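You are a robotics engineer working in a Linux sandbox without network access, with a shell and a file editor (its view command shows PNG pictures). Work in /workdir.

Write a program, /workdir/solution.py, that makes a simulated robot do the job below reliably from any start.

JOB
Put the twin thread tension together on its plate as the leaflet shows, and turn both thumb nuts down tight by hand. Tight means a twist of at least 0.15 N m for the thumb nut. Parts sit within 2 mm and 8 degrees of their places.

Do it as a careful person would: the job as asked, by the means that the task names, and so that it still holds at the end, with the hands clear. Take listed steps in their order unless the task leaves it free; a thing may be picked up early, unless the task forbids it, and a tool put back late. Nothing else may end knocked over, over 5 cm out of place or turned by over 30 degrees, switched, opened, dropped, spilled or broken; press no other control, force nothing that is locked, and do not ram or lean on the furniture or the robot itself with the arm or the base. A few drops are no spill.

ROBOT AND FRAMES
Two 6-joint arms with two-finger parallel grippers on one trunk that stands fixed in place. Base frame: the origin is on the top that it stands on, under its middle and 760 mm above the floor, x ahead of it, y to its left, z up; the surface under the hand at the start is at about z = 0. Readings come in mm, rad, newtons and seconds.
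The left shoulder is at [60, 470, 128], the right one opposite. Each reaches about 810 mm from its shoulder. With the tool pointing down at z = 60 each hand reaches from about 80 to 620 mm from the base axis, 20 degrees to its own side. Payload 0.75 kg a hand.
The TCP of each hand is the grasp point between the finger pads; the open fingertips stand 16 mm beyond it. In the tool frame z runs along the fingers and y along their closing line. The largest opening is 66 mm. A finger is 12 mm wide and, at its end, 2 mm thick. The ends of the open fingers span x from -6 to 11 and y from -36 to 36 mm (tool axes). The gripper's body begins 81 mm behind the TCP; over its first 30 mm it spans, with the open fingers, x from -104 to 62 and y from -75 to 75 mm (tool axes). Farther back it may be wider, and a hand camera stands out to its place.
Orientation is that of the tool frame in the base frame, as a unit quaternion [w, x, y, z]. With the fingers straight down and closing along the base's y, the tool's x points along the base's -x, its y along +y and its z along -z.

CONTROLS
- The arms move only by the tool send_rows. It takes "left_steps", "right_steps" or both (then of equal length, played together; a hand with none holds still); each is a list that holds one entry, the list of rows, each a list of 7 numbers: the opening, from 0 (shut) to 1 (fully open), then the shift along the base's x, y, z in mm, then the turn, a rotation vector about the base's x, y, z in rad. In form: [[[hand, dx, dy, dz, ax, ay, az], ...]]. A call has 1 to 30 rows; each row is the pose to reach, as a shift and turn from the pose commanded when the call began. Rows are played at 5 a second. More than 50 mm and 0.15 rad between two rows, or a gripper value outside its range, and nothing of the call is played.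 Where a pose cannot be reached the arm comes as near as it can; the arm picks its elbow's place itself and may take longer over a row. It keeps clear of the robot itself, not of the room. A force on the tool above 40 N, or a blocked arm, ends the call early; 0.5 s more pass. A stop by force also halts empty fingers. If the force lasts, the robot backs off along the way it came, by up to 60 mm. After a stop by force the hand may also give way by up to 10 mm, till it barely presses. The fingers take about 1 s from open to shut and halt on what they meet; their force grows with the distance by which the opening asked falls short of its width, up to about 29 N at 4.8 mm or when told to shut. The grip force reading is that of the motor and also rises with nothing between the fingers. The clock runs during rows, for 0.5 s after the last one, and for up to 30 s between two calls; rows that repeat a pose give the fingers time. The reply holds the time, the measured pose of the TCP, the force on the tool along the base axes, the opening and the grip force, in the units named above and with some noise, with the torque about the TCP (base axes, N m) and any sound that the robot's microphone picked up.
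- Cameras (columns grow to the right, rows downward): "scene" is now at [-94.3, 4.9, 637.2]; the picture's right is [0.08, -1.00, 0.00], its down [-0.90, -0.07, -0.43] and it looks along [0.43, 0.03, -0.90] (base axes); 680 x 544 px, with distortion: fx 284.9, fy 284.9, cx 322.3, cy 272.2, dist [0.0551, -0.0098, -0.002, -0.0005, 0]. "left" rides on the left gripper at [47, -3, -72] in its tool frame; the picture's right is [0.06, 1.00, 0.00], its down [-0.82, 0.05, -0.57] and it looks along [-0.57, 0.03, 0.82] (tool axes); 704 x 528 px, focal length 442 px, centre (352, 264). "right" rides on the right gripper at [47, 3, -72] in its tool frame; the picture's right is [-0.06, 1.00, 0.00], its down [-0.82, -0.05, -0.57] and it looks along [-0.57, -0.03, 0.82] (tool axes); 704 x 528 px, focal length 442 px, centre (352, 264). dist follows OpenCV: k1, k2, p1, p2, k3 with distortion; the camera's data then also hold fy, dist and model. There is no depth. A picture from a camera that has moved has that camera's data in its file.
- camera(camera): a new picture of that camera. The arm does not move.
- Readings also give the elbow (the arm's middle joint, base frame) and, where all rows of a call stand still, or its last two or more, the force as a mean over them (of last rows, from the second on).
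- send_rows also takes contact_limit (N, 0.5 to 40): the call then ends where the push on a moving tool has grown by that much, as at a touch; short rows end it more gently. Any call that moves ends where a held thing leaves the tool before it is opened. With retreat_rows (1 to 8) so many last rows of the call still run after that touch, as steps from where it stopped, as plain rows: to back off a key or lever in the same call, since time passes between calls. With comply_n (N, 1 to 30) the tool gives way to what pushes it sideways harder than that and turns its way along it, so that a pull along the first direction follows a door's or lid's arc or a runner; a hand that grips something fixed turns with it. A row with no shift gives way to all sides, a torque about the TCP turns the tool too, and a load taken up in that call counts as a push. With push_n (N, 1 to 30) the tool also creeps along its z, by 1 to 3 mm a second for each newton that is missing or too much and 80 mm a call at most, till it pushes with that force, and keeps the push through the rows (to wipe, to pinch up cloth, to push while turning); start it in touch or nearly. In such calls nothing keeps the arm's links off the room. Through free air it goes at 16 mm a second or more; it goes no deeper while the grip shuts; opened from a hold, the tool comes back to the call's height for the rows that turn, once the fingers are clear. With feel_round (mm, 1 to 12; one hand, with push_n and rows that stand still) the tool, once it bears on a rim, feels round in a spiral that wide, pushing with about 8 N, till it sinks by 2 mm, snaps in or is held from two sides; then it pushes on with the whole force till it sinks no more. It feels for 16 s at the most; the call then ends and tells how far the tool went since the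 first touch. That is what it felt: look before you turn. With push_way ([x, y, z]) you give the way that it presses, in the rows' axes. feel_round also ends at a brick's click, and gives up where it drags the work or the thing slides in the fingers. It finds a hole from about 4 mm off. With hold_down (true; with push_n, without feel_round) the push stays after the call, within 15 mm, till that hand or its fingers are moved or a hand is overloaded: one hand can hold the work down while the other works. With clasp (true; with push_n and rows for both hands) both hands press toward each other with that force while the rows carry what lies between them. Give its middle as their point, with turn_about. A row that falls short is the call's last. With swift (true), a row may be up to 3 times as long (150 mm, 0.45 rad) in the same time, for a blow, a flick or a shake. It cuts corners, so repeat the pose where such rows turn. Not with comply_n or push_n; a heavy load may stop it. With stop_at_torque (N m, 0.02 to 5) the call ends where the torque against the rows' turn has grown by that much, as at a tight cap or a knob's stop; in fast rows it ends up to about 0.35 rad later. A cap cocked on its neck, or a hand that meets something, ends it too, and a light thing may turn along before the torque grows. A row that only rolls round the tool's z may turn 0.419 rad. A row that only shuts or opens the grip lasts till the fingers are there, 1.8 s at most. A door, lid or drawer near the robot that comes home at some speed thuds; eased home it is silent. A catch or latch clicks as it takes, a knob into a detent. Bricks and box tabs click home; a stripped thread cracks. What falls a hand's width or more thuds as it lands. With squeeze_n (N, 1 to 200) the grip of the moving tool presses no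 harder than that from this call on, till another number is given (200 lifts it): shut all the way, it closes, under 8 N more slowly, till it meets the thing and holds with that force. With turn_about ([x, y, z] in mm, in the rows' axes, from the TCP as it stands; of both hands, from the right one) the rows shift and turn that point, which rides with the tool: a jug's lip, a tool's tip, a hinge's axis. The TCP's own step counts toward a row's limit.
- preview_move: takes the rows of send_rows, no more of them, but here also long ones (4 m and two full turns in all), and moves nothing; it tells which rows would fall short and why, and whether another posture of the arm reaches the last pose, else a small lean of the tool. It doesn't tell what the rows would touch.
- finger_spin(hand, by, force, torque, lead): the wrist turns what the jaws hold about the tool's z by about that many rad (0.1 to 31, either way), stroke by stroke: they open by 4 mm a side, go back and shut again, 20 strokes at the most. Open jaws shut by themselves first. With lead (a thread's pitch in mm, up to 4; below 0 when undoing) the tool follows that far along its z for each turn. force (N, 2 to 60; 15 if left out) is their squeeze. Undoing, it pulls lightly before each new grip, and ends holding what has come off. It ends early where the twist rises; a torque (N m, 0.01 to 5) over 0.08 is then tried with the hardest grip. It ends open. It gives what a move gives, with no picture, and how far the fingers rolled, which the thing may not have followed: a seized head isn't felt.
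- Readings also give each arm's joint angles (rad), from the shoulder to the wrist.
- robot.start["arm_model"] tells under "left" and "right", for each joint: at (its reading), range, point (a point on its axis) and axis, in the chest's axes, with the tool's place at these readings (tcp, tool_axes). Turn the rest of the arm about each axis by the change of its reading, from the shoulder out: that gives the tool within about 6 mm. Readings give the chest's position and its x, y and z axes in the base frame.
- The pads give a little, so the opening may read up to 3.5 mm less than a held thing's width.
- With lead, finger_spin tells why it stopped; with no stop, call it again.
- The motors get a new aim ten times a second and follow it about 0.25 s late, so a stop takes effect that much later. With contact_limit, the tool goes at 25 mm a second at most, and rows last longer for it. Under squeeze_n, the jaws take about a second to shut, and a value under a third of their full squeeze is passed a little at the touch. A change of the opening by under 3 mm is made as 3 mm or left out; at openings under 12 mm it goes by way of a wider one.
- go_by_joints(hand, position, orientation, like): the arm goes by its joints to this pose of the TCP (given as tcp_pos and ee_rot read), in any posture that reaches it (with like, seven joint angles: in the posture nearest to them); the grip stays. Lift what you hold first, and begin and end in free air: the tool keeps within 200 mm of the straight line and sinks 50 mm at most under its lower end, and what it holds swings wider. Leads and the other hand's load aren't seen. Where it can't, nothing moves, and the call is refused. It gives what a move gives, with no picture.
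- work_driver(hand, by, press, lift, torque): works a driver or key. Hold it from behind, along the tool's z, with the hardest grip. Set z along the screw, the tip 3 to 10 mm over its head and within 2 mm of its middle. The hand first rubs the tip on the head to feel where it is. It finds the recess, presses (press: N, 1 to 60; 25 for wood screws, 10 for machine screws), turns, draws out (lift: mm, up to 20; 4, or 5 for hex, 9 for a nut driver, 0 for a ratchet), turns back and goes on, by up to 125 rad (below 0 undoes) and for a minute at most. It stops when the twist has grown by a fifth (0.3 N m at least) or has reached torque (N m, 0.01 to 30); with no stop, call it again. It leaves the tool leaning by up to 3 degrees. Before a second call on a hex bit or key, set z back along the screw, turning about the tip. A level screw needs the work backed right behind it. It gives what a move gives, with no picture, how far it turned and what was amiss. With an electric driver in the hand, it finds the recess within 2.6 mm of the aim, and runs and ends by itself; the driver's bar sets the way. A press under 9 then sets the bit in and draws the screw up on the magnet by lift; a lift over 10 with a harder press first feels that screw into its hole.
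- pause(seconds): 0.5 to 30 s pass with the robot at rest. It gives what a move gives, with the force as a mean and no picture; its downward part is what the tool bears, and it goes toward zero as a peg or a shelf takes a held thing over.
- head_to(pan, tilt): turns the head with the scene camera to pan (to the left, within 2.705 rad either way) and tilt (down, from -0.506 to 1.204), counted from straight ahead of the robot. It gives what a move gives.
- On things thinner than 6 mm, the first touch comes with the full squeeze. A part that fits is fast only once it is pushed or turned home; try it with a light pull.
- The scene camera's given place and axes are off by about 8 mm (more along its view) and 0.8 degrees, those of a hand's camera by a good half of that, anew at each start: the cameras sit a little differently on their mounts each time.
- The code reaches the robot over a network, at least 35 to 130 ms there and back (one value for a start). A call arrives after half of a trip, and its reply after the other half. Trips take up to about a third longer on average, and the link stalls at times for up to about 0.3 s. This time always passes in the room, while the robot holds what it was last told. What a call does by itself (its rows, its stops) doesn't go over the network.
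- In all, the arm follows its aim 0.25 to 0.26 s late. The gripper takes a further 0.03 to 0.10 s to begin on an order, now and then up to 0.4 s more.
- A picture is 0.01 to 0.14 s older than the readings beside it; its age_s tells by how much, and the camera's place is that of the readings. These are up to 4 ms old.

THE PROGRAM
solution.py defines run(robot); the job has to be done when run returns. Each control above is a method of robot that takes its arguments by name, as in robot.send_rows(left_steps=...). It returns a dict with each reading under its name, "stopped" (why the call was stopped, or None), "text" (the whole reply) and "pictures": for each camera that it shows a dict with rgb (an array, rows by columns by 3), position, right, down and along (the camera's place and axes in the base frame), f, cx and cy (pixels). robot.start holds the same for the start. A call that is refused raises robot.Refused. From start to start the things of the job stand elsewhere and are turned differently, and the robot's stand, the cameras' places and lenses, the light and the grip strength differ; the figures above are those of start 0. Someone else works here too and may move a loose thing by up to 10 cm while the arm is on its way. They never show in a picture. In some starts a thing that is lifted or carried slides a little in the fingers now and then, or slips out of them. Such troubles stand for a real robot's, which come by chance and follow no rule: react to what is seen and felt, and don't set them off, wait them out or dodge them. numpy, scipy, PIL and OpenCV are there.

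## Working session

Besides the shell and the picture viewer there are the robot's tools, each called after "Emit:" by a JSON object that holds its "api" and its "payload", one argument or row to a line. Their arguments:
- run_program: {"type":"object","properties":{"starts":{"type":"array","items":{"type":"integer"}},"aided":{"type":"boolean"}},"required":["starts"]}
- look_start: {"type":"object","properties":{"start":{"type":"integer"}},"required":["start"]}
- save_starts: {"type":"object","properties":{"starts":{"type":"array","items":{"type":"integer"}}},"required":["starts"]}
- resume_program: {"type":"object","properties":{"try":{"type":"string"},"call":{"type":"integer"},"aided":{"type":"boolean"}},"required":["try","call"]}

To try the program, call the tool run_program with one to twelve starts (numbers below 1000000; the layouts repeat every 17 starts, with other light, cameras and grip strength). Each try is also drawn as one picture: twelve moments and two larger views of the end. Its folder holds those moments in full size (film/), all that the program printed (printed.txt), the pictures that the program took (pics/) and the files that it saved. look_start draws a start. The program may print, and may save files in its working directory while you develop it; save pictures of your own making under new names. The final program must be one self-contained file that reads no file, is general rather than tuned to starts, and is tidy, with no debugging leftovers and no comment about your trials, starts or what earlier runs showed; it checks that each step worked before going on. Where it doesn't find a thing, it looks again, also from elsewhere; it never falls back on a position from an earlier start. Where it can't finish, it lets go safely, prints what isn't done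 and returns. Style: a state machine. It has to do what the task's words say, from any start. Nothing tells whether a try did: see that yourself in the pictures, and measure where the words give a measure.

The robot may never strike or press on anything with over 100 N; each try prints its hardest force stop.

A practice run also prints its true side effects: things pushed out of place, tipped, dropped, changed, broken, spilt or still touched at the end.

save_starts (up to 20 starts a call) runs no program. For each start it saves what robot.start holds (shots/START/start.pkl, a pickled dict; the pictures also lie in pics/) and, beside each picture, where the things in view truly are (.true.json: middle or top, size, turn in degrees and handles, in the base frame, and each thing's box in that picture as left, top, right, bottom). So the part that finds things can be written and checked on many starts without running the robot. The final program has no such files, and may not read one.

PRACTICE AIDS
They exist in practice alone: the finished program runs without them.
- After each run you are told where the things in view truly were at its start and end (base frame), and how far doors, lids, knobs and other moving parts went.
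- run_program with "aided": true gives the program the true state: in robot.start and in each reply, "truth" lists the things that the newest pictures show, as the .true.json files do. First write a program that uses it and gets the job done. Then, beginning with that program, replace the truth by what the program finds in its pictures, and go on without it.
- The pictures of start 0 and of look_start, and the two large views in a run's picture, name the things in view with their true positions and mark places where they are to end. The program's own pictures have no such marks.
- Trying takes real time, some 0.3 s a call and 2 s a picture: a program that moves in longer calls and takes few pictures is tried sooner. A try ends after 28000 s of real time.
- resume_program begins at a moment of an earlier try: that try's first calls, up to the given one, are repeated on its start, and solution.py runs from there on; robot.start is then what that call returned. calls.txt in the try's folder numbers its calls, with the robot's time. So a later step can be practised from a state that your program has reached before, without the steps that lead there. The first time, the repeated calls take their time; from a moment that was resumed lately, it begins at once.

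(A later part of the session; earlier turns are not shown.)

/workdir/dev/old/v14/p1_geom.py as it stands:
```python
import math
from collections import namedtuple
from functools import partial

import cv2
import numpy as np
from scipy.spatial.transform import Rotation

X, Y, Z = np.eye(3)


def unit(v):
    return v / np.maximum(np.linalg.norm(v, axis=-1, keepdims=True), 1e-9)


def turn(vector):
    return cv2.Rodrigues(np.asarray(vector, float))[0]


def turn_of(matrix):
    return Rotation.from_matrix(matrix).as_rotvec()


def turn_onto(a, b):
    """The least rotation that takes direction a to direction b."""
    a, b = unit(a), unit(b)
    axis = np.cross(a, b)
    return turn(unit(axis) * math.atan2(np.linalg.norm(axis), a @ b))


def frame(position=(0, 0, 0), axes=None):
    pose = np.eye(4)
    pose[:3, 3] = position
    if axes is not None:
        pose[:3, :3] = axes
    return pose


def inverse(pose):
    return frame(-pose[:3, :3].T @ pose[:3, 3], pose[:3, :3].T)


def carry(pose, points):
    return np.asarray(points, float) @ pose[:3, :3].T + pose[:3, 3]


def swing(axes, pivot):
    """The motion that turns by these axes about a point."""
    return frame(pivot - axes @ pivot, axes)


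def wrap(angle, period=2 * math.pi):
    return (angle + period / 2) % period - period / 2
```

```bash
cd /workdir; cat dev/p7_job.py
```

```text
# ---------------------------------------------------------------- the job

FIRM_TWIST = 0.22
Block = namedtuple('Block', 'pose half radius top')
MAST = Block(frame((-70, 0, 0)), (70, 0), 50, 700)


class Missing(Trouble):
    """A thing was looked for and not found."""


class Unreachable(Trouble):
    """No pose of the hand gets at a place."""


def sure(fit, what, least=0.6, trouble=Trouble):
    if fit.share < least:
        raise trouble(f'{what} is not where it was expected')
    return fit.pose


def tilt(pose):
    return math.acos(np.clip(pose[2, 2], -1, 1))


def askew(axis, tool):
    """How far the fingers are from pointing down this axis; a slanting jaw counts most."""
    return math.acos(np.clip(-tool[:3, 2] @ axis, -1, 1)) + 2 * abs(tool[:3, 1] @ axis)


def apart(a, b):
    return math.hypot(a[0] - b[0], a[1] - b[1])


def gap_to(block, points):
    """How far the points stay from an upright box with rounded corners."""
    aside = np.maximum(np.abs(carry(inverse(block.pose), points)[:, :2]) - block.half, 0)
    return np.maximum(np.linalg.norm(aside, axis=1) - block.radius, points[:, 2] - block.top).min()


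class Station:
    """A stud, the arm on its side, and what that arm knows of the things around it."""

    def __init__(self, robot, name, side):
        self.name, self.side, self.arm = name, side, Arm(robot, name, side)
        self.tip = stud_foot(side) + (STUD_TIP - SLAB_TOP) * Z
        self.rest = np.array([220.0, side * 370, 200])
        self.stack, self.pegged = [], []
        self.plate = self.board = self.shift = None

    @property
    def seat(self):
        return stud_foot(self.side) + Z * sum(kind.height for kind, _ in self.stack)


class Job:
    """The state machine. Each state is a method that returns the next state, or None at the end."""
    TRIES, MISSES = 9, 4
    HEAD_POSES = ((0, 1.12), (0.15, 1.04), (-0.15, 1.2))
    LEANS = (0, 0.2, -0.2, 0.35, -0.35, 0.55, -0.55, -0.7)

    def __init__(self, robot):
        self.robot = robot
        self.stations = [Station(robot, 'left', 1), Station(robot, 'right', -1)]
        self.steps = [(kind, station) for kind in LEAFLET_ORDER for station in self.stations]
        self.view = self.floor = self.grip = None
        self.begin_step()

    def begin_step(self):
        self.kind, self.station = self.steps[0]
        self.arm, self.part, self.earlier = self.station.arm, frame(self.station.rest), None
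        self.troubles, self.misses, self.free_twists, self.tight = 0, 0, [], False

    def run(self):
        state = self.prepare
        while state:
            try:
                state = state()
            except (Trouble, self.robot.Refused) as trouble:
                self.misses += isinstance(trouble, Missing)
                state = self.try_again(trouble, self.retreat)
        for kind, station in self.steps:
            print(f'Not done: a {kind.name} is not in its place on the {station.name} stud.')

    def try_again(self, why, state):
        """Counts a failed try. Once the tries are spent, the only way on is the retreat."""
        print(f'{self.station.name} {self.kind.name}: {why}')
        self.troubles += 1
        if self.troubles > self.TRIES + 3:
            return None
        return self.retreat if self.spent else state

    @property
    def spent(self):
        return self.troubles >= self.TRIES or self.misses >= self.MISSES

    @property
    def slant(self):
        """The turn of the hand by which each new try looks from another side."""
        return self.station.side * (0, -0.35, 0.35)[self.troubles % 3]

    def outline(self, eye):
        return part_outline(self.kind, eye)

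    def plate_outline(self, eye, added=()):
        return plate_outline(eye, [*added, *(part for station in self.stations for part in station.stack)])

    def holds(self):
        return self.arm.opening == 0 and -6 < self.arm.width - 2 * self.kind.radius < 2

    # -- choosing a pose for the hand

    def blocks(self, place, floor):
        """The things that stand higher than floor, but for the peg or stud at place."""
        plate = self.station.plate
        blocks, posts = [MAST, Block(plate, (40, 95), 0, 8), Block(plate, (22, 63), 12, SLAB_TOP)], []
        for station in self.stations:
            stud = plate @ frame(station.seat)
            posts += [Block(stud, 0, STUD_RADIUS, STUD_TIP), Block(stud, 0, PAD.radius, station.seat[2])]
            if station.board is not None:
                blocks.append(Block(station.board, 62, 0, 8))
                posts += [Block(station.board @ frame(peg), 0, 12, PEG_SEAT + SPRING.height) for peg in PEGS]
        blocks += [post for post in posts if apart(post.pose[:, 3], place) > 10]
        return [block for block in blocks if block.top > floor + 4]

    def reach_for(self, place, point, misfit, aside=0, floor=0, clear_to=0):
        """The pose with the most room and the least misfit that has a point of the tool at place.

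        The camera's line of sight needs room as well. Leaflets are taken to lean back from just
        behind the plate, or from x = clear_to."""
        arm, blocks = self.arm, self.blocks(place, floor)
        hand, sight = hand_points(2 * self.kind.radius + 16), np.linspace(arm.mount[:3, 3], point, 20)[:-3]
        leaflet = max(self.station.plate[0, 3] + 75, clear_to)
        out = unit((place - arm.chain.shoulder) * (1, 1, 0))
        outward, rated = math.atan2(out[1], out[0]), []
        for lean, yaw in product(self.LEANS, outward + np.arange(-20, 21) * 0.15):
            pose = fingers_down(place, yaw, point, lean)
            points = carry(pose, hand)
            gap, view = (min(gap_to(block, them) for block in blocks) for them in (points, carry(pose, sight)))
            room = min(25, gap, np.min(leaflet + 0.49 * points[:, 2] - points[:, 0]))
            if gap > -1 and room > -35 and -2.8 < arm.side * yaw < 1.8:
                cost = 3 * abs(yaw - outward - aside - self.slant) + 60 * misfit(pose)
                rated.append((min(room, 4 * room) + 2 * np.clip(view, -5, 10) - cost, pose))
        for margin in (8, 2):
            nearer = frame(-margin * out)
            for _, pose in sorted(rated, key=lambda item: -item[0]):
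                if arm.can_move(raised(pose), pose, nearer @ pose, nearer @ raised(pose)):
                    return pose
        raise Unreachable('the hand cannot get at it')

    # -- finding things

    def prepare(self):
        for station in self.stations:
            station.arm.anchor()
        return self.park

    def park(self):
        """Takes the hands clear of the work and out of the scene camera's way."""
        self.grip = None
        for station in self.stations:
            station.arm.opening = FULL_OPENING
            if np.linalg.norm(station.arm.pose[:3, 3] - station.rest) > 25:
                station.arm.hop(fingers_down(station.rest))
        return self.survey if self.steps and not self.spent else None

    def survey(self):
        pan, down = self.HEAD_POSES[self.misses % 3]
        self.robot.head_to(pan=pan, tilt=down)
        self.view = TopView(self.robot.camera(camera='scene')['pictures']['scene'])
        self.earlier = self.earlier or self.view
        return self.find_plate if self.station.plate is None else self.find_boards

    def find_plate(self):
        station, arm = self.station, self.arm
        if self.troubles:
            arm.move(fingers_down(station.rest, self.slant))
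        arm.calibrate()
        plates = self.view.plates()
        if not plates:
            raise Missing('the plate is not in view')
        arm.move(fingers_down(carry(plates[0], 0.6 * station.tip * Y + 175 * Z), self.slant, (-25, 0, 0)))
        fit = arm.look().fit(self.plate_outline, plates[0], (20, 15, 0.08), 150 * Z, 130)
        station.plate = arm.learn(sure(fit, 'the plate', trouble=Missing))
        station.shift = (station.plate - plates[0])[:3, 3] * (1, 1, 0)
        return self.find_boards

    def find_boards(self):
        for board in self.view.boards()[::-1]:
            board = frame(self.station.shift) @ board
            on_right = (inverse(self.station.plate) @ board)[1, 3] < 0
            self.stations[int(on_right)].board = board
        return self.search if self.kind is NUT else self.read_board

    def read_board(self):
        """Looks what the pegs carry. A part that they lack is searched for before the next is taken."""
        station, arm = self.station, self.arm
        if station.board is None:
            raise Missing('the peg board is not in view')
        arm.move(fingers_down(station.board[:3, 3] + 170 * Z, self.slant - 1.2 * station.side, (-45, 0, 0)))
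        shot = arm.look()
        fit = shot.fit(board_outline, station.board, (15, 12, 0.06), 150 * Z, 130)
        board, parts = sure(fit, 'the peg board', trouble=Missing), []
        for peg in PEGS:
            fits = {kind: shot.fit(partial(part_outline, kind), board @ frame(peg), (1.5, 1.5, 0.005))
                    for kind in (PAD, DISC, SPRING)}
            shares = {kind: fit.share for kind, fit in fits.items() if fit.share > 0.6 and fit.score > 35}
            if shares:
                parts.append((max(shares, key=shares.get), peg))
        station.board = arm.learn(shot.fit(partial(board_outline, parts=parts), board, (5, 5, 0.03)).pose)
        station.pegged = [(kind, station.board @ frame(peg)) for kind, peg in parts]
        wanted = [index for index, (kind, _) in enumerate(parts) if kind is self.kind]
        if len(wanted) < self.steps.count(self.steps[0]):
            return self.search
        self.part, self.floor = station.pegged.pop(wanted[0])[1], 8
        return self.take

    def likely_places(self):
        """Where the scene shows a change or a nut; then all around the part's last known place."""
        station, view = self.station, self.view

        def in_front(places):
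            return [place for place in places if place[0] < station.plate[0, 3] + 160
                    and abs(place[1]) < 450 and gap_to(MAST, place[None]) > 30]

        places = in_front(view.changes(self.earlier))[:4]
        if self.kind is NUT:
            tips = carry(station.plate, [other.tip for other in self.stations]) - station.shift
            tips = at_height(tips, view.eye, view.LEVEL)
            nuts = [place for place in view.nuts() if min(apart(place, tip) for tip in tips) > 30]
            places += sorted(nuts[:len(self.steps)], key=lambda place: -station.side * place[1])
        around = sorted(np.mgrid[-180:181:60, -180:181:60, :1].reshape(3, -1).T, key=np.linalg.norm)
        around = [step for step in around if np.linalg.norm(step) <= 90 * min(self.misses, 2)]
        return [place + station.shift for place in places] + in_front(self.part[:3, 3] * (1, 1, 0) + around)

    def look_down_on(self, place, aside):
        """A picture from above a place, with the parts on the studs and pegs left out."""
        self.arm.hop(self.reach_for(place, (-45, 0, 145), partial(askew, Z), aside))
        shot = self.arm.look()
        for station in self.stations:
            stack = [(kind, self.station.plate @ frame(foot)) for kind, foot in station.stack]
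            for kind, pose in stack + station.pegged:
                shot.block(carry(pose, part_hull(kind)))
        return shot

    def can_rest(self, pose):
        """Whether a loose part can lie at this pose: on the plate's top, on a peg or lower down."""
        station, middle = self.station, carry(pose, self.kind.height / 2 * Z)
        x, y, _ = np.abs(carry(inverse(station.plate), middle))
        if lowest(self.kind, pose) > SLAB_TOP - 10:
            return x < 42 and y < 83 and math.hypot(x, y - STUD_APART / 2) > 12
        if lowest(self.kind, pose) > PEG_SEAT - 7:
            return station.board is not None and min(apart(peg, middle) for peg in carry(station.board, PEGS)) < 12
        return x > 28 or y > 69

    def recognise(self, place):
        """The part's pose, if two views agree that it lies near a place, whichever way up."""
        kind, middle = self.kind, self.kind.height / 2 * Z
        shot, matches = self.look_down_on(place, 1.2 * self.station.side), []
        for floor, axes in product((3, PEG_SEAT + 2, SLAB_TOP + 2), attitudes(kind)):
            guess = frame(at_height(place[None], self.view.eye, floor - self.view.LEVEL)[0], axes) @ frame(-middle)
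            merit, pose = find_part(shot, kind, lifted(guess, floor - lowest(kind, guess)))
            if merit and self.can_rest(pose):
                matches.append((merit, pose))
        if not matches:
            return None
        matches.sort(key=lambda match: -match[0])
        shot, best, found = self.look_down_on(carry(matches[0][1], middle), 0), 0, None
        for merit, first in matches[:12]:
            again, pose = find_part(shot, kind, first)
            change = np.sum((carry(pose - first, middle) / 18) ** 2 + ((pose - first)[:3, 2] / 0.3) ** 2)
            merit *= again * math.exp(-change)
            if merit > best and change < 3 and self.can_rest(pose):
                best, found = merit, pose
        return frame(found[:3, 3]) if best and tilt(found) < 0.15 else found

    def search(self):
        for place in self.likely_places():
            with suppress(Unreachable):
                part = self.recognise(place)
                if part is not None:
                    self.part, self.floor = part, lowest(self.kind, part)
                    return self.take
        raise Missing('it is not to be found')

    # -- taking a part

    def take(self):
        kind, arm, waist = self.kind, self.arm, self.kind.waist * Z
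        room_below = carry(self.part, waist)[2] - self.floor
        pinch = np.array([PINCH_X, 0, FINGERTIP - np.clip(room_below - 4.5, 2, 6)])
        grasp = self.reach_for(carry(self.part, waist), pinch, partial(askew, self.part[:3, 2]),
                               floor=self.floor, clear_to=self.part[0, 3] + 30)
        wobble = 0.06 if self.troubles else 0.005

        def at_part(short):
            return frame(carry(self.part, waist) - carry(grasp, pinch + short * Z)) @ grasp

        arm.opening = 2 * kind.radius + 16
        arm.hop(at_part(42))
        self.part = sure(arm.look().fit(self.outline, self.part, (5, 4, wobble), waist, 40), 'it')
        arm.settle(at_part(4), pinch, 2, 3, 4)
        self.part = sure(arm.look().fit(self.outline, self.part, (3, 3, wobble), waist), 'it')
        if room_below < 4:
            arm.settle(at_part(4), pinch, 1, 2, 4)
            arm.settle(at_part(0), pinch, 4, 3, 0.8, tries=4)
            arm.ease(0.5)
        else:
            arm.settle(at_part(0), pinch, 1.3 if kind is NUT else 0.8, 2.5, 2)
        self.close_on_part()
        self.grip = inverse(arm.pose) @ self.part
        self.see_grip(arm.look(), (2, 2, 0.03))
        arm.move(lifted(arm.pose, 20), step=5)
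        return self.bring

    def close_on_part(self):
        self.arm.set_fingers(0, squeeze_n=12 if self.kind is PAD else 200)
        if not self.holds():
            raise Trouble('the fingers did not close on it')

    def see_grip(self, shot, slide):
        """Measures how the part sits in the fingers."""
        fit = shot.fit(self.outline, self.arm.pose @ self.grip, slide, self.kind.height * Z)
        self.part = sure(fit, 'it', 0.5)
        self.grip = inverse(self.arm.pose) @ self.part

    # -- putting it on its stud

    def over_stud(self, height):
        """The tool's pose that holds the part upright on the stud's axis, this far above the tip."""
        plate, pose = self.station.plate, fingers_down(np.zeros(3))
        pose = frame(axes=turn_onto((pose @ self.grip)[:3, 2], plate[:3, 2])) @ pose
        return frame(carry(plate, self.station.tip + height * Z) - carry(pose, self.grip[:3, 3])) @ pose

    def see_plate(self, shot, slack):
        """Measures the plate past the part; gives the part's pose from the tip of the stud."""
        station = self.station
        shot.block(carry(self.part, part_hull(self.kind)))
        station.plate = sure(shot.fit(self.plate_outline, station.plate, slack, station.tip), 'the plate', 0.5)
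        return inverse(station.plate @ frame(station.tip)) @ self.part

    def compare(self, slack=(1.5, 1.5, 0.006), slide=(2, 2, 0.05)):
        """Looks at the held part and the plate; gives the part's pose from the tip of the stud."""
        shot = self.arm.look()
        self.see_grip(shot, slide)
        return self.see_plate(shot, slack)

    def bring(self):
        if tilt(fingers_down(np.zeros(3)) @ self.grip) > 0.45:
            return self.set_down
        self.arm.hop(self.over_stud(28))
        self.compare((5, 5, 0.02), (3, 3, 0.1))
        return self.thread

    def thread(self):
        """Steers the part's hole over the tip of the stud by sight and lowers it on."""
        arm = self.arm
        arm.settle(self.over_stud(7), self.grip[:3, 3], 1.5, 4, 4)
        part, stalls = self.compare(), 0
        for _ in range(26):
            height, aside = part[2, 3], np.linalg.norm(part[:2, 3])
            if height < -2.2 and aside < 1.5:
                return self.start_nut if self.kind is NUT else self.lower
            if tilt(part) > 0.2 or aside > 5 or stalls > 5:
                break
            if aside > (1.0 if stalls == 0 else 0.5) and (height > 1 or stalls > 1):
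                arm.nudge([BASE, WRIST], [0, 1], -part[:2, 3], self.grip[:3, 3])
            else:
                arm.nudge([SHOULDER], [2], [min(3.5 - height, -3)], self.grip[:3, 3])
            part = self.compare()
            stalls = stalls + 1 if height - 0.4 < part[2, 3] < 1 else 0
        raise Trouble('it did not go onto the stud')

    def lower(self):
        station, arm = self.station, self.arm
        place = carry(station.plate, station.seat + max(FINGERTIP - self.grip[2, 3] + 6, 3) * Z)
        arm.move(frame(place - carry(arm.pose, self.grip[:3, 3])) @ arm.pose, step=4)
        self.see_grip(arm.look(), (2, 2, 0.05))
        if self.part[2, 3] > carry(station.plate, station.tip)[2] - 5:
            raise Trouble('it does not slide down the stud')
        arm.let_go(2 * self.kind.radius + 14)
        return self.check

    def check(self):
        """Looks from aside whether the part is on the stud, and whether it sits in its place."""
        station, arm, kind, seat = self.station, self.arm, self.kind, self.station.seat
        arm.move(raised(arm.pose), step=12)
        arm.opening = FULL_OPENING
        if kind is NUT:
            arm.anchor()
        arm.move(fingers_down(carry(station.plate, station.tip + 40 * Z), self.slant, (-20, 0, 0)))
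        shot, outline = arm.look(), partial(self.plate_outline, added=[(kind, seat)])
        station.plate = sure(shot.fit(outline, station.plate, (3, 3, 0.015), station.tip, 30), 'the plate')
        self.grip, self.floor = None, seat[2]
        for rise in np.arange(-1, (station.tip - seat)[2], 6):
            fit = shot.fit(self.outline, station.plate @ frame(seat + rise * Z), (0.5, 3, 0.03))
            self.part, part = fit.pose, inverse(station.plate @ frame(seat)) @ fit.pose
            print('SEATED', station.name, kind.name, part[:3, 3], round(tilt(part), 2), round(fit.share, 2), file=OUT)
            if fit.share < 0.55 or part[2, 3] < -1.6:
                continue
            if part[2, 3] < 2.5 and tilt(part) < 0.14 and (self.tight or kind is not NUT):
                return self.advance
            return self.try_again('it is not home', self.start_nut if kind is NUT else self.take)
        self.free_twists, self.tight = [], False
        raise Trouble('it is not on the stud')

    def advance(self):
        self.station.stack.append((self.kind, self.station.seat))
        self.steps.pop(0)
        if self.steps:
            self.begin_step()
        return self.park

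    # -- turning a nut down

    def start_nut(self):
        self.arm.let_go(44)
        self.grip = frame((0, 0, FINGERTIP + 1), np.diag([-1.0, 1, -1]))
        self.free_twists = [0.06]
        return self.run_down

    def run_down(self):
        """One stroke: grips the nut and turns it by half a turn, or until it resists."""
        station, arm = self.station, self.arm
        if len(self.free_twists) > 24:
            raise Trouble('it does not run down the thread')
        shot = arm.look()
        self.part = sure(shot.fit(self.outline, self.part, (3, 3, 0.03), NUT.height * Z), 'it')
        height = self.see_plate(shot, (3, 3, 0.015))[2, 3]
        gap = height + (station.tip - station.seat)[2]
        print('NUT gap', round(gap, 2), (inverse(arm.pose) @ self.part)[:3, 3], self.free_twists[-1:], file=OUT)
        arm.settle(self.over_stud(height), self.grip[:3, 3], 1.8, 5, 3.5)
        arm.ease(0.6 if gap > 4.5 else 0.2)
        arm.roll(-1.5)
        self.close_on_part()
        try:
            arm.roll(3, step=0.4 if gap > 1.4 else 0.11, stop_at_torque=FIRM_TWIST)
        except Trouble:
            if gap > 1.4:
                raise
            return self.tighten
        self.free_twists.append(arm.twist)
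        arm.set_fingers(40)
        arm.roll(-1.5)
        return self.run_down

    def tighten(self):
        """Leans on the nut until the twist exceeds that of the free strokes by enough."""
        arm, needed = self.arm, FIRM_TWIST + np.median(self.free_twists)
        for _ in range(12):
            arm.roll(0.015)
            print('TWIST', round(arm.twist, 3), round(needed, 3), arm.angles[ROLL], file=OUT)
            self.tight = arm.twist > needed
            if self.tight:
                break
        arm.let_go(40)
        return self.check

    # -- when a step has failed

    def retreat(self):
        """Lifts the hand clear, with the part if it still holds it, and picks up the thread again."""
        station, arm = self.station, self.arm
        if self.free_twists or not self.holds():
            arm.let_go(min(max(arm.width + 10, 2 * self.kind.radius + 16), FULL_OPENING))
        with suppress(Trouble):
            arm.move(raised(arm.pose), step=12)
        arm.anchor()
        if self.grip is None:
            return self.park
        self.part = arm.pose @ self.grip
        if self.holds():
            return self.set_down if self.spent or self.troubles % 3 == 0 else self.bring
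        at_stud = apart(self.part[:, 3], carry(station.plate, station.tip)) < 35
        return self.check if at_stud and not self.spent else self.park

    def set_down(self):
        """Stands the part on the bare table, as near to upright as the hand can turn it."""
        arm, station = self.arm, self.station
        place = self.view.free_place(np.array([150, station.side * 200, 10])) + station.shift
        pose = self.reach_for(place + 10 * Z, self.grip[:3, 3], lambda tool: tilt(tool @ self.grip))
        tips = carry(pose, np.vstack([finger_corners(arm.width, side) for side in (1, -1)]))
        pose = lifted(pose, 1 - min(lowest(self.kind, pose @ self.grip), tips[:, 2].min()))
        arm.hop(lifted(pose, 15))
        arm.settle(pose, self.grip[:3, 3], 6, 3, 2, tries=3)
        arm.let_go(2 * self.kind.radius + 16)
        self.part, self.grip = arm.pose @ self.grip, None
        return self.try_again('it is set down to be taken anew', self.retreat)


def run(robot):
    Job(robot).run()
```

```bash
cd /workdir; cat dev/p1_geom.py dev/p5_arm.py; cat dev/build.sh dev/p9_debug.py
```

```text
import math
from collections import namedtuple
from contextlib import suppress
from functools import partial
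from itertools import product

import cv2
import numpy as np
from scipy.spatial.transform import Rotation

X, Y, Z = np.eye(3)


def unit(v):
    return v / np.maximum(np.linalg.norm(v, axis=-1, keepdims=True), 1e-9)


def turn(vector):
    return cv2.Rodrigues(np.asarray(vector, float))[0]


def turn_of(matrix):
    return Rotation.from_matrix(matrix).as_rotvec()


def turn_onto(a, b):
    """The least rotation that takes direction a to direction b."""
    a, b = unit(a), unit(b)
    axis = np.cross(a, b)
    return turn(unit(axis) * math.atan2(np.linalg.norm(axis), a @ b))


def frame(position=(0, 0, 0), axes=None):
    pose = np.eye(4)
    pose[:3, 3] = position
    if axes is not None:
        pose[:3, :3] = axes
    return pose


def inverse(pose):
    return frame(-pose[:3, :3].T @ pose[:3, 3], pose[:3, :3].T)


def carry(pose, points):
    return np.asarray(points, float) @ pose[:3, :3].T + pose[:3, 3]


def swing(axes, pivot):
    """The motion that turns by these axes about a point."""
    return frame(pivot - axes @ pivot, axes)


def wrap(angle, period=2 * math.pi):
    return (angle + period / 2) % period - period / 2


# ---------------------------------------------------------------- the arms

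JOINTS = [0, 1, 3, 4, 5, 6]
BASE, SHOULDER, ELBOW, FOREARM, WRIST, ROLL = range(6)
SAFE_HEIGHT = 132


class Trouble(Exception):
    """A step did not come off."""


def fingers_down(position, yaw=0.0, point=(0, 0, 0), lean=0.0):
    """The tool pose that points down and has this point of the tool at position."""
    axes = turn(Z * yaw) @ np.diag([-1.0, 1, -1]) @ turn(Y * lean)
    return frame(position - axes @ point, axes)


def lifted(pose, height):
    return frame(Z * height) @ pose


def raised(pose):
    """The pose, lifted as far as it takes to clear the things on the table."""
    return lifted(pose, max(SAFE_HEIGHT - pose[2, 3], 0))


class Chain:
    """The kinematics of an arm, from the robot's own model of it."""

    def __init__(self, model, chest):
        self.at = np.array(model['at'])[JOINTS]
        self.points = np.array(model['point'])[JOINTS] + chest
        self.axes = unit(np.array(model['axis'])[JOINTS])
        self.tool = frame(model['tcp'] + chest, turn(turn_of(np.transpose(model['tool_axes']))))
        self.roll_sign = np.sign(self.axes[ROLL] @ self.tool[:3, 2])
        self.points[ROLL], self.axes[ROLL] = self.tool[:3, 3], self.roll_sign * self.tool[:3, 2]
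        self.shoulder = self.points[SHOULDER]
        self.wrist = carry(inverse(self.tool), self.points[WRIST])
        self.length = np.linalg.norm(np.diff(self.points[[SHOULDER, ELBOW, WRIST]], axis=0), axis=1).sum()

    def pose(self, angles, point=(0, 0, 0)):
        """The tool's pose, and how a point of it shifts and turns with each joint."""
        moved, pivots, axes = np.eye(4), [], []
        for pivot, axis, angle in zip(self.points, self.axes, angles - self.at):
            pivots.append(carry(moved, pivot))
            axes.append(moved[:3, :3] @ axis)
            moved = moved @ swing(turn(axis * angle), pivot)
        pose = moved @ self.tool
        return pose, np.hstack([np.cross(axes, carry(pose, point) - pivots), axes]).T

    def leaned(self, pose):
        """The pose, leaned outward about the TCP as far as the arm needs to reach it."""
        axis = unit(np.cross(pose[:3, 3] - self.shoulder, Z))
        for _ in range(50):
            if np.linalg.norm(carry(pose, self.wrist) - self.shoulder) < self.length - 12:
                return pose
            pose = swing(turn(0.01 * axis), pose[:3, 3]) @ pose
        raise Trouble('a place is out of reach')

    def solve(self, goal, angles):
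        """The joint angles for a pose, in the posture nearest to the given angles."""
        for _ in range(30):
            pose, slopes = self.pose(angles)
            miss = np.concatenate([goal[:3, 3] - pose[:3, 3], turn_of(goal[:3, :3] @ pose[:3, :3].T)])
            step = np.linalg.lstsq(slopes, miss, rcond=1e-5)[0]
            angles = angles + step / max(1, np.abs(step).max() / 0.4)
            if np.abs(step).max() < 1e-5:
                break
        return angles

    def steps(self, start, end):
        """Joint angles that lead from start to end in steps short enough for a row."""
        a, b = self.pose(start)[0], self.pose(end)[0]
        size = max(np.linalg.norm((b - a)[:3, 3]) / 48, np.linalg.norm(turn_of(b[:3, :3] @ a[:3, :3].T)) / 0.145)
        return list(np.linspace(start, end, 2 + int(size))[1:])

    def slack(self, angles):
        """How far each joint's aim leads it while it turns down and up, by sag and friction."""
        reach = np.linalg.norm((self.pose(angles)[0][:3, 3] - self.shoulder)[:2])
        return (np.array([-3, -3 - 0.082 * reach, -9 - 0.02 * reach, -3, -4, -4]) / 1000,
                np.array([3, 7 - 0.021 * reach, 3 - 0.008 * reach, 3, 5, 4]) / 1000)


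class Arm:
    """One arm with its camera. Poses are in the base frame as this arm's camera has taught it."""

    def __init__(self, robot, name, side):
        self.robot, self.name, self.side = robot, name, side
        self.chain = Chain(robot.start['arm_model'][name], np.array(robot.start['chest position']))
        self.bias = np.zeros(6)
        self.doubt = np.diag(np.array([0, 0.015, 0.02, 0.035, 0.035, 0]) ** 2)
        self.opening = FULL_OPENING
        self.note(robot.start)
        self.mount = inverse(self.pose) @ camera_pose(robot.start['pictures'][name])
        self.aim = self.taught_at = self.angles

    def note(self, reply):
        read = frame(reply[self.name + '_tcp_pos'],
                     Rotation.from_quat(np.roll(reply[self.name + '_ee_rot'], -1)).as_matrix())
        self.angles = self.chain.solve(read, np.array(reply[self.name + '_joint angles'])[JOINTS])
        self.width = reply[self.name + '_gripper_width']
        self.force = np.array(reply[self.name + '_wrist_force'])
        self.twist = -read[:3, 2] @ reply[self.name + '_wrist_torque']
        self.reply = reply

    @property
    def pose(self):
        return self.chain.pose(self.angles + self.bias)[0]

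    # -- moving

    def anchor(self):
        """Sends the arm to where it stands, at a safe height, so that its commanded pose is known."""
        aim = self.chain.solve(self.chain.leaned(raised(self.pose)), self.angles + self.bias) - self.bias
        pose = self.chain.pose(aim)[0]
        self.note(self.robot.go_by_joints(
            hand=self.name, position=pose[:3, 3].tolist(), like=self.reply[self.name + '_joint angles'],
            orientation=np.roll(Rotation.from_matrix(pose[:3, :3]).as_quat(), 1).tolist()))
        self.aim = aim

    def rows(self, aims):
        start = self.chain.pose(self.aim)[0]
        rows = [[self.opening / FULL_OPENING, *(pose[:3, 3] - start[:3, 3]),
                 *turn_of(pose[:3, :3] @ start[:3, :3].T)]
                for pose, _ in map(self.chain.pose, aims)]
        return {self.name + '_steps': [np.array(rows).tolist()]}

    def send(self, aims, rest=1, **options):
        """Commands these joint angles in turn."""
        aims = aims + aims[-1:] * rest
        for batch in (aims[k:k + 30] for k in range(0, len(aims), 30)):
            self.note(self.robot.send_rows(**self.rows(batch), **options))
            if self.reply['stopped'] or 'out of reach' in self.reply['text']:
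                self.aim = self.angles
                raise Trouble(f'the {self.name} arm was stopped: {self.reply["stopped"] or "out of reach"}')
            self.aim = batch[-1]

    def plan(self, goals, step):
        """The aims that take the tool along straight lines through these poses."""
        here, path = self.pose, [self.angles]
        for goal in map(self.chain.leaned, goals):
            shift, twist = goal[:3, 3] - here[:3, 3], turn_of(goal[:3, :3] @ here[:3, :3].T)
            count = 1 + int(max(np.linalg.norm(shift), np.linalg.norm(twist) * 280) / step)
            for share in np.arange(1, count + 1) / count:
                between = frame(here[:3, 3] + share * shift, turn(share * twist) @ here[:3, :3])
                path.append(self.chain.solve(between, path[-1] + self.bias) - self.bias)
            here = goal
        lead, aims = self.aim - self.angles, [self.aim]
        for angles, ahead in zip(path, path[1:] + path[-1:]):
            lead = np.clip(lead + 10 * (ahead - angles), *self.chain.slack(angles))
            aims += self.chain.steps(aims[-1], angles + lead)
        return aims[1:]

    def move(self, *goals, step=25):
        self.send(self.plan(goals, step))

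    def hop(self, goal):
        self.move(raised(self.pose), raised(goal), goal)

    def can_move(self, *goals):
        try:
            return 'fall short' not in self.robot.preview_move(**self.rows(self.plan(goals, 15)[-30:]))['text']
        except Trouble:
            return False

    def nudge(self, joints, axes, shift, point):
        """Shifts a point of the tool along some base axes, using as many joints and no others."""
        slopes = self.chain.pose(self.angles + self.bias, point)[1]
        step = np.zeros(6)
        step[joints] = np.linalg.solve(slopes[np.ix_(axes, joints)], shift)
        low, high = self.chain.slack(self.angles)
        margin = 0.008 + 0.4 * (high - low)
        lead = np.clip(self.aim - self.angles, low - margin, high + margin)
        taut = np.clip(lead + 10 * step, np.minimum(low, lead), np.maximum(high, lead))
        self.send([self.angles + taut, self.angles + taut + step])

    def ease(self, weight):
        """Takes the strain off the joints, leaving the shoulder a weight from -1 (light) to 1."""
        low, high = self.chain.slack(self.angles)
        self.send([self.angles + (low + high + weight * np.eye(6)[SHOULDER] * (high - low)) / 2], rest=0)

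    def settle(self, goal, point, across, below, above, tries=16):
        """Brings a point of the tool to its place at goal, within these distances (mm), or into touch."""
        goal, misses = self.chain.leaned(goal), []
        for _ in range(tries):
            miss = carry(goal, point) - carry(self.pose, point)
            misses.append(miss)
            if len(misses) > 3 and np.ptp(misses[-4:], axis=0).max() < 0.5:
                self.ease(0.5)
                return
            aside = np.linalg.norm(miss[:2])
            if aside > 4 or abs(miss[2]) > 7 or np.linalg.norm(np.cross(goal[:3, 2], self.pose[:3, 2])) > 0.03:
                self.move(goal, step=8)
            elif not -above < miss[2] < below:
                self.nudge([SHOULDER], [2], miss[2:], point)
            elif aside > across:
                self.nudge([BASE, WRIST], [0, 1], miss[:2], point)
            else:
                return

    def roll(self, by, step=0.4, **options):
        """Turns the hand about its own axis, clockwise as seen from behind it."""
        count = 1 + int(abs(by) / step)
        way = np.eye(6)[ROLL] * self.chain.roll_sign * by / count
        self.send([self.aim + way * (k + 1) for k in range(count)], rest=2, **options)

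    def set_fingers(self, opening, **options):
        self.opening = opening
        self.send([self.aim], rest=4, **options)

    def let_go(self, opening):
        """Stops pressing on anything, then opens."""
        self.ease(0)
        self.set_fingers(opening)

    # -- seeing

    def picture(self):
        return self.robot.camera(camera=self.name)['pictures'][self.name]

    def calibrate(self):
        """Finds how the camera sits on the hand from the edges of the open fingers."""
        shot = Shot(self.picture(), self.mount)
        fit = shot.fit(lambda eye: fingers_outline(self.width), np.eye(4), (6, 6, 0.03), reach=70)
        if fit.share < 0.7:
            raise Trouble(f'the {self.name} camera does not show its fingers')
        self.mount = inverse(fit.pose) @ self.mount

    def look(self):
        shot = Shot(self.picture(), self.pose @ self.mount)
        for side in (1, -1):
            shot.block(carry(self.pose, np.vstack([finger_corners(self.width, side, rise) for rise in (0, 70)])))
        return shot

    def learn(self, level):
        """Corrects the joints' offsets by the measured pose of a thing that stands on the table."""
        seen = inverse(self.pose) @ level
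        self.doubt = self.doubt + np.diag([0, 1, 1, 1, 1, 0]) * 1e-4 * np.sum((self.angles - self.taught_at) ** 2)
        slopes = self.chain.pose(self.angles + self.bias, seen[:3, 3])[1][2:5]
        miss = np.array([-level[2, 3], *turn_of(turn_onto(level[:3, 2], Z))[:2]])
        noise = np.diag([1.5, 0.006, 0.006]) ** 2
        gain = self.doubt @ slopes.T @ np.linalg.inv(slopes @ self.doubt @ slopes.T + noise)
        self.bias, self.doubt = self.bias + gain @ miss, self.doubt - gain @ slopes @ self.doubt
        self.taught_at = self.angles
        return self.pose @ seen
#!/bin/bash
cd /workdir/dev; cat p1_geom.py p2_edges.py p3_models.py p4_scene.py p5_arm.py "$@" > ../solution.py; python -c "import ast;ast.parse(open('/workdir/solution.py').read())"


import pickle, json, sys, time
np.set_printoptions(precision=2, suppress=True, linewidth=220)
LOG = dict(moves=[], fits=[], shots=[], states=[], scenes=[])
CALLS = [0]
TAG = ['']
OUT = open('trace.txt', 'w')
def trace(*a): print(*a, file=OUT, flush=True)
import builtins
def print(*a, **k):
    if 'file' not in k: builtins.print(f'#{CALLS[0]}', *a, file=OUT, flush=True)
    builtins.print(*a, **k)
class Spy:
    def __init__(s, r): s.r = r; s.start = r.start; s.Refused = r.Refused; s.truth = None
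    def __getattr__(s, n):
        f = getattr(s.r, n)
        def g(**k):
            CALLS[0] += 1
            out = f(**k)
            if out.get('truth'): s.truth = out['truth']
            extra = [l for l in out['text'].split('\n') if l and not l.startswith(('left_', 'right_', 'chest', 'head', 'clock')) and 'joints allow' not in l and not l.startswith('stops so far')]
            if n == 'camera' and k['camera'] == 'scene': LOG['scenes'].append(dict(call=CALLS[0], truth=out.get('truth'), **{a: b for a, b in out['pictures']['scene'].items() if a != 'rgb'})); trace(f'   #{CALLS[0]} scene')
            elif n not in ('send_rows', 'camera', 'preview_move', 'head_to'): trace(f'   #{CALLS[0]} {n}', ' | '.join(extra)[:200])
            elif n == 'send_rows' and extra : trace(f'   #{CALLS[0]} !!', ' | '.join(extra)[:500])
            return out
        return g
_send = Arm.send
def send(self, aims, rest=1, **o):
    q0, a0 = self.angles, self.aim
    who = sys._getframe(1).f_code.co_name
    try: _send(self, aims, rest, **o)
    finally:
        LOG['moves'].append(dict(call=CALLS[0], arm=self.name, who=who, q0=q0, a0=a0, aims=np.array(aims[-3:]), want=getattr(self, 'want', None), got=self.angles, n=len(aims), force=self.force, tag=TAG[0], tcp=self.chain.pose(self.angles)[0][:3, 3], clock=self.reply['clock']))
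        e = self.pose[:3, 3] - self.want[:3, 3] if who == 'move' and self.want is not None else ''
        trace(f'   #{CALLS[0]} {self.name[0]} {who[:5]} n={len(aims)} daim', np.round((aims[-1] - a0) * 1000).astype(int), 'dq', np.round((self.angles - q0) * 1000).astype(int), 'lead', np.round((self.aim - self.angles) * 1000).astype(int), 'at', np.round(self.pose[:3, 3], 1), 'F', self.force, 'w', self.width, 'err', e)
Arm.send = send
_plan = Arm.plan
def plan(self, goals, step):
    self.want = goals[-1] if goals else None
    return _plan(self, goals, step)
Arm.plan = plan
_picture = Arm.picture
LAST = {}
def picture(self):
    p = _picture(self); LAST.update(call=CALLS[0], arm=self.name)
    LOG['shots'].append(dict(call=CALLS[0], arm=self.name, pose=self.pose, mount=self.mount, width=self.width, read=camera_pose(p), f=p['f'], angles=self.angles, bias=self.bias, truth=self.robot.truth))
    return p
Arm.picture = picture
_fit = Shot.fit
def fit(shot, outline, expected, *a, **k):
    fit = _fit(shot, outline, expected, *a, **k); pose, share, count = fit; count = int(count)
    name = getattr(outline, '__name__', None) or outline.func.__name__ + ''.join(' ' + x.name for x in outline.args if hasattr(x, 'name'))
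    many = name.startswith('part_outline') or TAG[0].endswith('search')
    if share > (0.62 if many else -1) and not TAG[0].endswith('search'): trace(f'   #{LAST["call"]} fit {name} {share:.2f}/{count} at', pose[:3, 3], 'moved', pose[:3, 3] - expected[:3, 3], 'tilt', pose[:2, 2] * 57.3, round(math.degrees(tilt(pose))))
    pts, px, n, t = shot.lay(outline, pose)
    state = np.zeros(len(px), int)
    if len(px):
        off, st = shot.steps(px, n, t, 2.5); state = np.where(shot.clear(px), np.where((np.abs(off) < 1.2) & (st > 5), 1, 2), 0)
    LOG['fits'].append(dict(call=LAST['call'], arm=LAST['arm'], T=inverse(shot.camera) @ pose, px=px.astype(np.float32), state=state, share=share, count=count, expected=inverse(shot.camera) @ expected, tag=TAG[0], name=name))
    return fit
Shot.fit = fit
_recognise = Job.recognise
def recognise(self, place):
    p = _recognise(self, place); trace(f'   #{CALLS[0]} RECOGNISE near', place, None if p is None else (p[:3, 3], p[:3, 2]))
    LOG.setdefault('found', []).append(dict(call=LAST['call'], kind=self.kind.name, place=place, pose=p, eye=self.view.eye, stations=plain(self.stations), side=self.station.side))
    return p
Job.recognise = recognise
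_reach_for = Job.reach_for
def reach_for(self, place, *a, **k):
    p = _reach_for(self, place, *a, **k); trace(f'   #{CALLS[0]} REACH', place, 'yaw %.2f lean %.2f' % (math.atan2(-p[0, 1], p[1, 1]), math.asin(p[2, 0])))
    return p
Job.reach_for = reach_for
_compare = Job.compare
def compare(self, *a, **k):
    p = _compare(self, *a, **k); trace(f'   #{CALLS[0]} OFFSET', p[:3, 3], 'tilt', p[:2, 2] * 57.3, 'grip', self.grip[:3, 3], self.grip[:2, 2] * 57.3); return p
Job.compare = compare
def plain(v):
    if isinstance(v, (Station, Arm, Chain)): return ('obj', type(v).__name__, {k: plain(x) for k, x in vars(v).items() if k not in ('robot', 'reply')})
    if isinstance(v, Kind): return ('kind', v.name)
    if hasattr(v, '_fields'): return ('named', type(v).__name__, [plain(x) for x in v])
    if isinstance(v, np.ndarray): return ('arr', v.tolist())
    if isinstance(v, list): return [plain(x) for x in v]
    if isinstance(v, tuple): return ('tup', [plain(x) for x in v])
    if isinstance(v, (np.floating, np.integer, np.bool_)): return v.item()
    if isinstance(v, (int, float, str, bool)) or v is None: return v
    return None
def spy_state(name):
    f = getattr(Job, name)
    def g(self):
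        TAG[0] = f'{self.station.name} {self.kind.name} {name}'
        trace(f'== #{CALLS[0]} {TAG[0]} t={self.arm.reply.get("clock")}')
        LOG['states'].append(dict(call=CALLS[0], name=name, stations=plain(self.stations), left=len(self.steps), rest={k: plain(v) for k, v in vars(self).items() if k not in ('robot', 'stations', 'steps', 'station', 'arm')}))
        return f(self)
    g.__name__ = name
    setattr(Job, name, g)
for name in 'prepare park survey find_plate find_boards read_board search take bring thread lower check advance start_nut run_down tighten retreat set_down'.split():
    if hasattr(Job, name): spy_state(name)
_run = run
def run(robot):
    t0 = time.process_time()
    try: _run(Spy(robot))
    finally:
        import gzip
        pickle.dump(LOG, gzip.open('log.pkl.gz', 'wb'))
        print('cpu', round(time.process_time() - t0), 'calls', CALLS[0])
```

```bash
cd /workdir; ls runs/025_start65; grep -n -E "SEATED|NUT|TWIST|not home" runs/025_start65/trace.txt | cut -c1-170 | head -90
```

```text
calls.txt
film
film.png
log.pkl.gz
pics
printed.txt
solution.py
trace.txt
67:SEATED left felt pad [ 0.04 -0.26 -0.21] 0.0 0.92
126:SEATED right felt pad [ 0.5  -0.33 -0.32] 0.02 0.92
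179:SEATED left tension disc [-0.04 -0.42  0.69] 0.02 0.86
237:SEATED right tension disc [-0.26 -0.29  0.25] 0.0 0.73
294:SEATED left tension disc [-0.52 -0.27  0.09] 0.04 0.83
368:SEATED right tension disc [0.19 0.16 0.35] 0.02 0.84
424:SEATED left tension spring [-0.13  0.21  0.87] 0.03 0.87
487:SEATED right tension spring [ 0.32  0.36 -0.55] 0.01 0.86
535:NUT gap 5.97 [ 2.19 -0.21 19.72] [0.06]
546:NUT gap 5.45 [ 0.45  1.39 17.58] [np.float64(0.04629174443215764)]
556:NUT gap 4.98 [-0.07  1.05 17.3 ] [np.float64(0.05707454346033448)]
566:NUT gap 4.6 [ 0.17  1.15 17.5 ] [np.float64(0.07545239477213139)]
576:NUT gap 4.01 [ 0.32  1.16 17.77] [np.float64(0.07259700161823457)]
586:NUT gap 3.59 [ 0.9   1.23 18.14] [np.float64(0.08420820893060803)]
596:NUT gap 3.05 [ 0.54  1.14 19.04] [np.float64(0.04263757676252156)]
606:NUT gap 2.65 [ 1.32  1.12 19.44] [np.float64(0.02680948390180874)]
616:NUT gap 2.21 [ 1.76  2.07 19.76] [np.float64(0.0961981301754786)]
627:NUT gap 1.77 [-0.17 -0.41 20.38] [np.float64(0.04540886202819574)]
637:NUT gap 1.17 [-0.41  0.56 21.67] [np.float64(0.04936920714475073)]
648:NUT gap 0.88 [ 0.46  0.83 18.17] [np.float64(0.04161233774615108)]
658:NUT gap 0.29 [ 0.09  0.62 18.74] [np.float64(0.01746220499076266)]
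666:TWIST -0.024 0.269 0.16360998006325447
668:TWIST 0.137 0.269 0.15951062406680977
670:TWIST 0.145 0.269 0.14780245589547672
672:TWIST 0.148 0.269 0.13344911653777483
674:TWIST 0.177 0.269 0.11622348864143514
676:TWIST 0.17 0.269 0.10326242459336696
678:TWIST 0.171 0.269 0.08209914057585303
680:TWIST 0.051 0.269 0.05802701070125239
682:TWIST 0.072 0.269 0.048092915163430255
684:TWIST 0.113 0.269 0.03419363372698312
686:TWIST 0.097 0.269 0.019814603440199918
688:TWIST 0.149 0.269 0.009859871103956773
697:SEATED left thumb nut [0.16 0.13 0.04] 0.01 0.82
698:#424 left thumb nut: it is not home
705:NUT gap -0.01 [-17.76   1.84  49.08] [0.06]
714:TWIST -0.065 0.28 2.4791018042465813
716:TWIST 0.149 0.28 2.480370424590276
718:TWIST 0.243 0.28 2.474748718066211
720:TWIST 0.246 0.28 2.4534941346670114
722:TWIST 0.273 0.28 2.444564096123951
724:TWIST 0.312 0.28 2.4302364293663445
733:SEATED left thumb nut [ 0.35 -0.06 -0.17] 0.01 0.83
781:NUT gap 6.06 [ 5.68  0.06 20.17] [0.06]
792:NUT gap 5.47 [ 1.76 -0.69 17.77] [np.float64(0.03353631700661763)]
803:NUT gap 4.81 [ 0.92 -1.01 19.4 ] [np.float64(0.060158900455244024)]
813:NUT gap 4.52 [ 2.36 -2.63 20.58] [np.float64(0.05726200795558964)]
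825:NUT gap 3.8 [ 0.35 -0.96 17.32] [np.float64(0.0665035821002988)]
835:NUT gap 3.42 [ 1.19 -1.87 19.  ] [np.float64(0.010909477263068425)]
846:NUT gap 2.97 [-0.3   0.04 20.98] [np.float64(0.040602482894349985)]
857:NUT gap 2.4 [-0.14 -0.   16.41] [np.float64(0.06891078424895446)]
867:NUT gap 2.06 [ 0.79 -0.67 18.49] [np.float64(0.015365110203657403)]
877:NUT gap 1.7 [ 2.05 -1.81 20.82] [np.float64(0.06504541825015159)]
889:NUT gap 1.0 [ 0.58 -1.36 17.61] [np.float64(0.06648873778155547)]
899:NUT gap 0.79 [ 1.63 -1.13 18.59] [np.float64(0.06107699247909722)]
910:NUT gap 0.26 [ 0.21  0.29 20.15] [np.float64(0.0638157523797718)]
918:TWIST -0.057 0.28 2.1303382118082865
920:TWIST 0.193 0.28 2.1329814092833375
922:TWIST 0.24 0.28 2.138963210574057
924:TWIST 0.27 0.28 2.1572672577489853
926:TWIST 0.274 0.28 2.173166230925991
928:TWIST 0.315 0.28 2.186406352061917
937:SEATED right thumb nut [ 0.22 -0.03 -0.07] 0.02 0.81
```

```bash
cd /workdir; for r in runs/025_*; do echo -n "$r: "; grep -E "TWIST|SEATED .* nut" $r/trace.txt | awk '/TWIST/{t=$2; n=$3; c++} /SEATED/{printf "%s %s/%s(%d) ", $2, t, n, c; c=0}'; echo; done; grep -h -i -E "crack|thud|click|sound" runs/025_*/trace.txt | cut -c1-200 | head; grep -h '!!' runs/025_*/trace.txt | cut -c9-200 | sed 's/[0-9.-]\+/N/g' | sort | uniq -c | sort -rn | head
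```

```text
runs/025_start63: left 0.275/0.271(8) right 0.307/0.263(3) 
runs/025_start64: left 0.27/0.256(3) right 0.284/0.28(3) 
runs/025_start65: left 0.149/0.269(12) left 0.312/0.28(6) right 0.315/0.28(6) 
runs/025_start66: left 0.29/0.277(3) right 0.283/0.274(3) 
runs/025_start67: left 0.286/0.263(3) right 0.275/0.263(3) 
runs/025_start68: left 0.29/0.262(4) right 0.271/0.26(4) 
runs/025_start69: left 0.31/0.264(4) right 0.29/0.283(4) 
runs/025_start70: left 0.281/0.274(3) right 0.3/0.274(4) 
runs/025_start72: left 0.282/0.266(6) right 0.331/0.287(6) 
runs/025_start74: left 0.267/0.257(4) right 0.297/0.295(4) 
runs/025_start75: left 0.273/0.267(3) right 0.284/0.281(4) 
runs/025_start77: left 0.328/0.276(5) right 0.321/0.282(3) 
     13 !! stopped in row N (left hand): the torque grew by the amount asked; the commanded pose is now the measured one
     12 !! stopped in row N (right hand): the torque grew by the amount asked; the commanded pose is now the measured one
```

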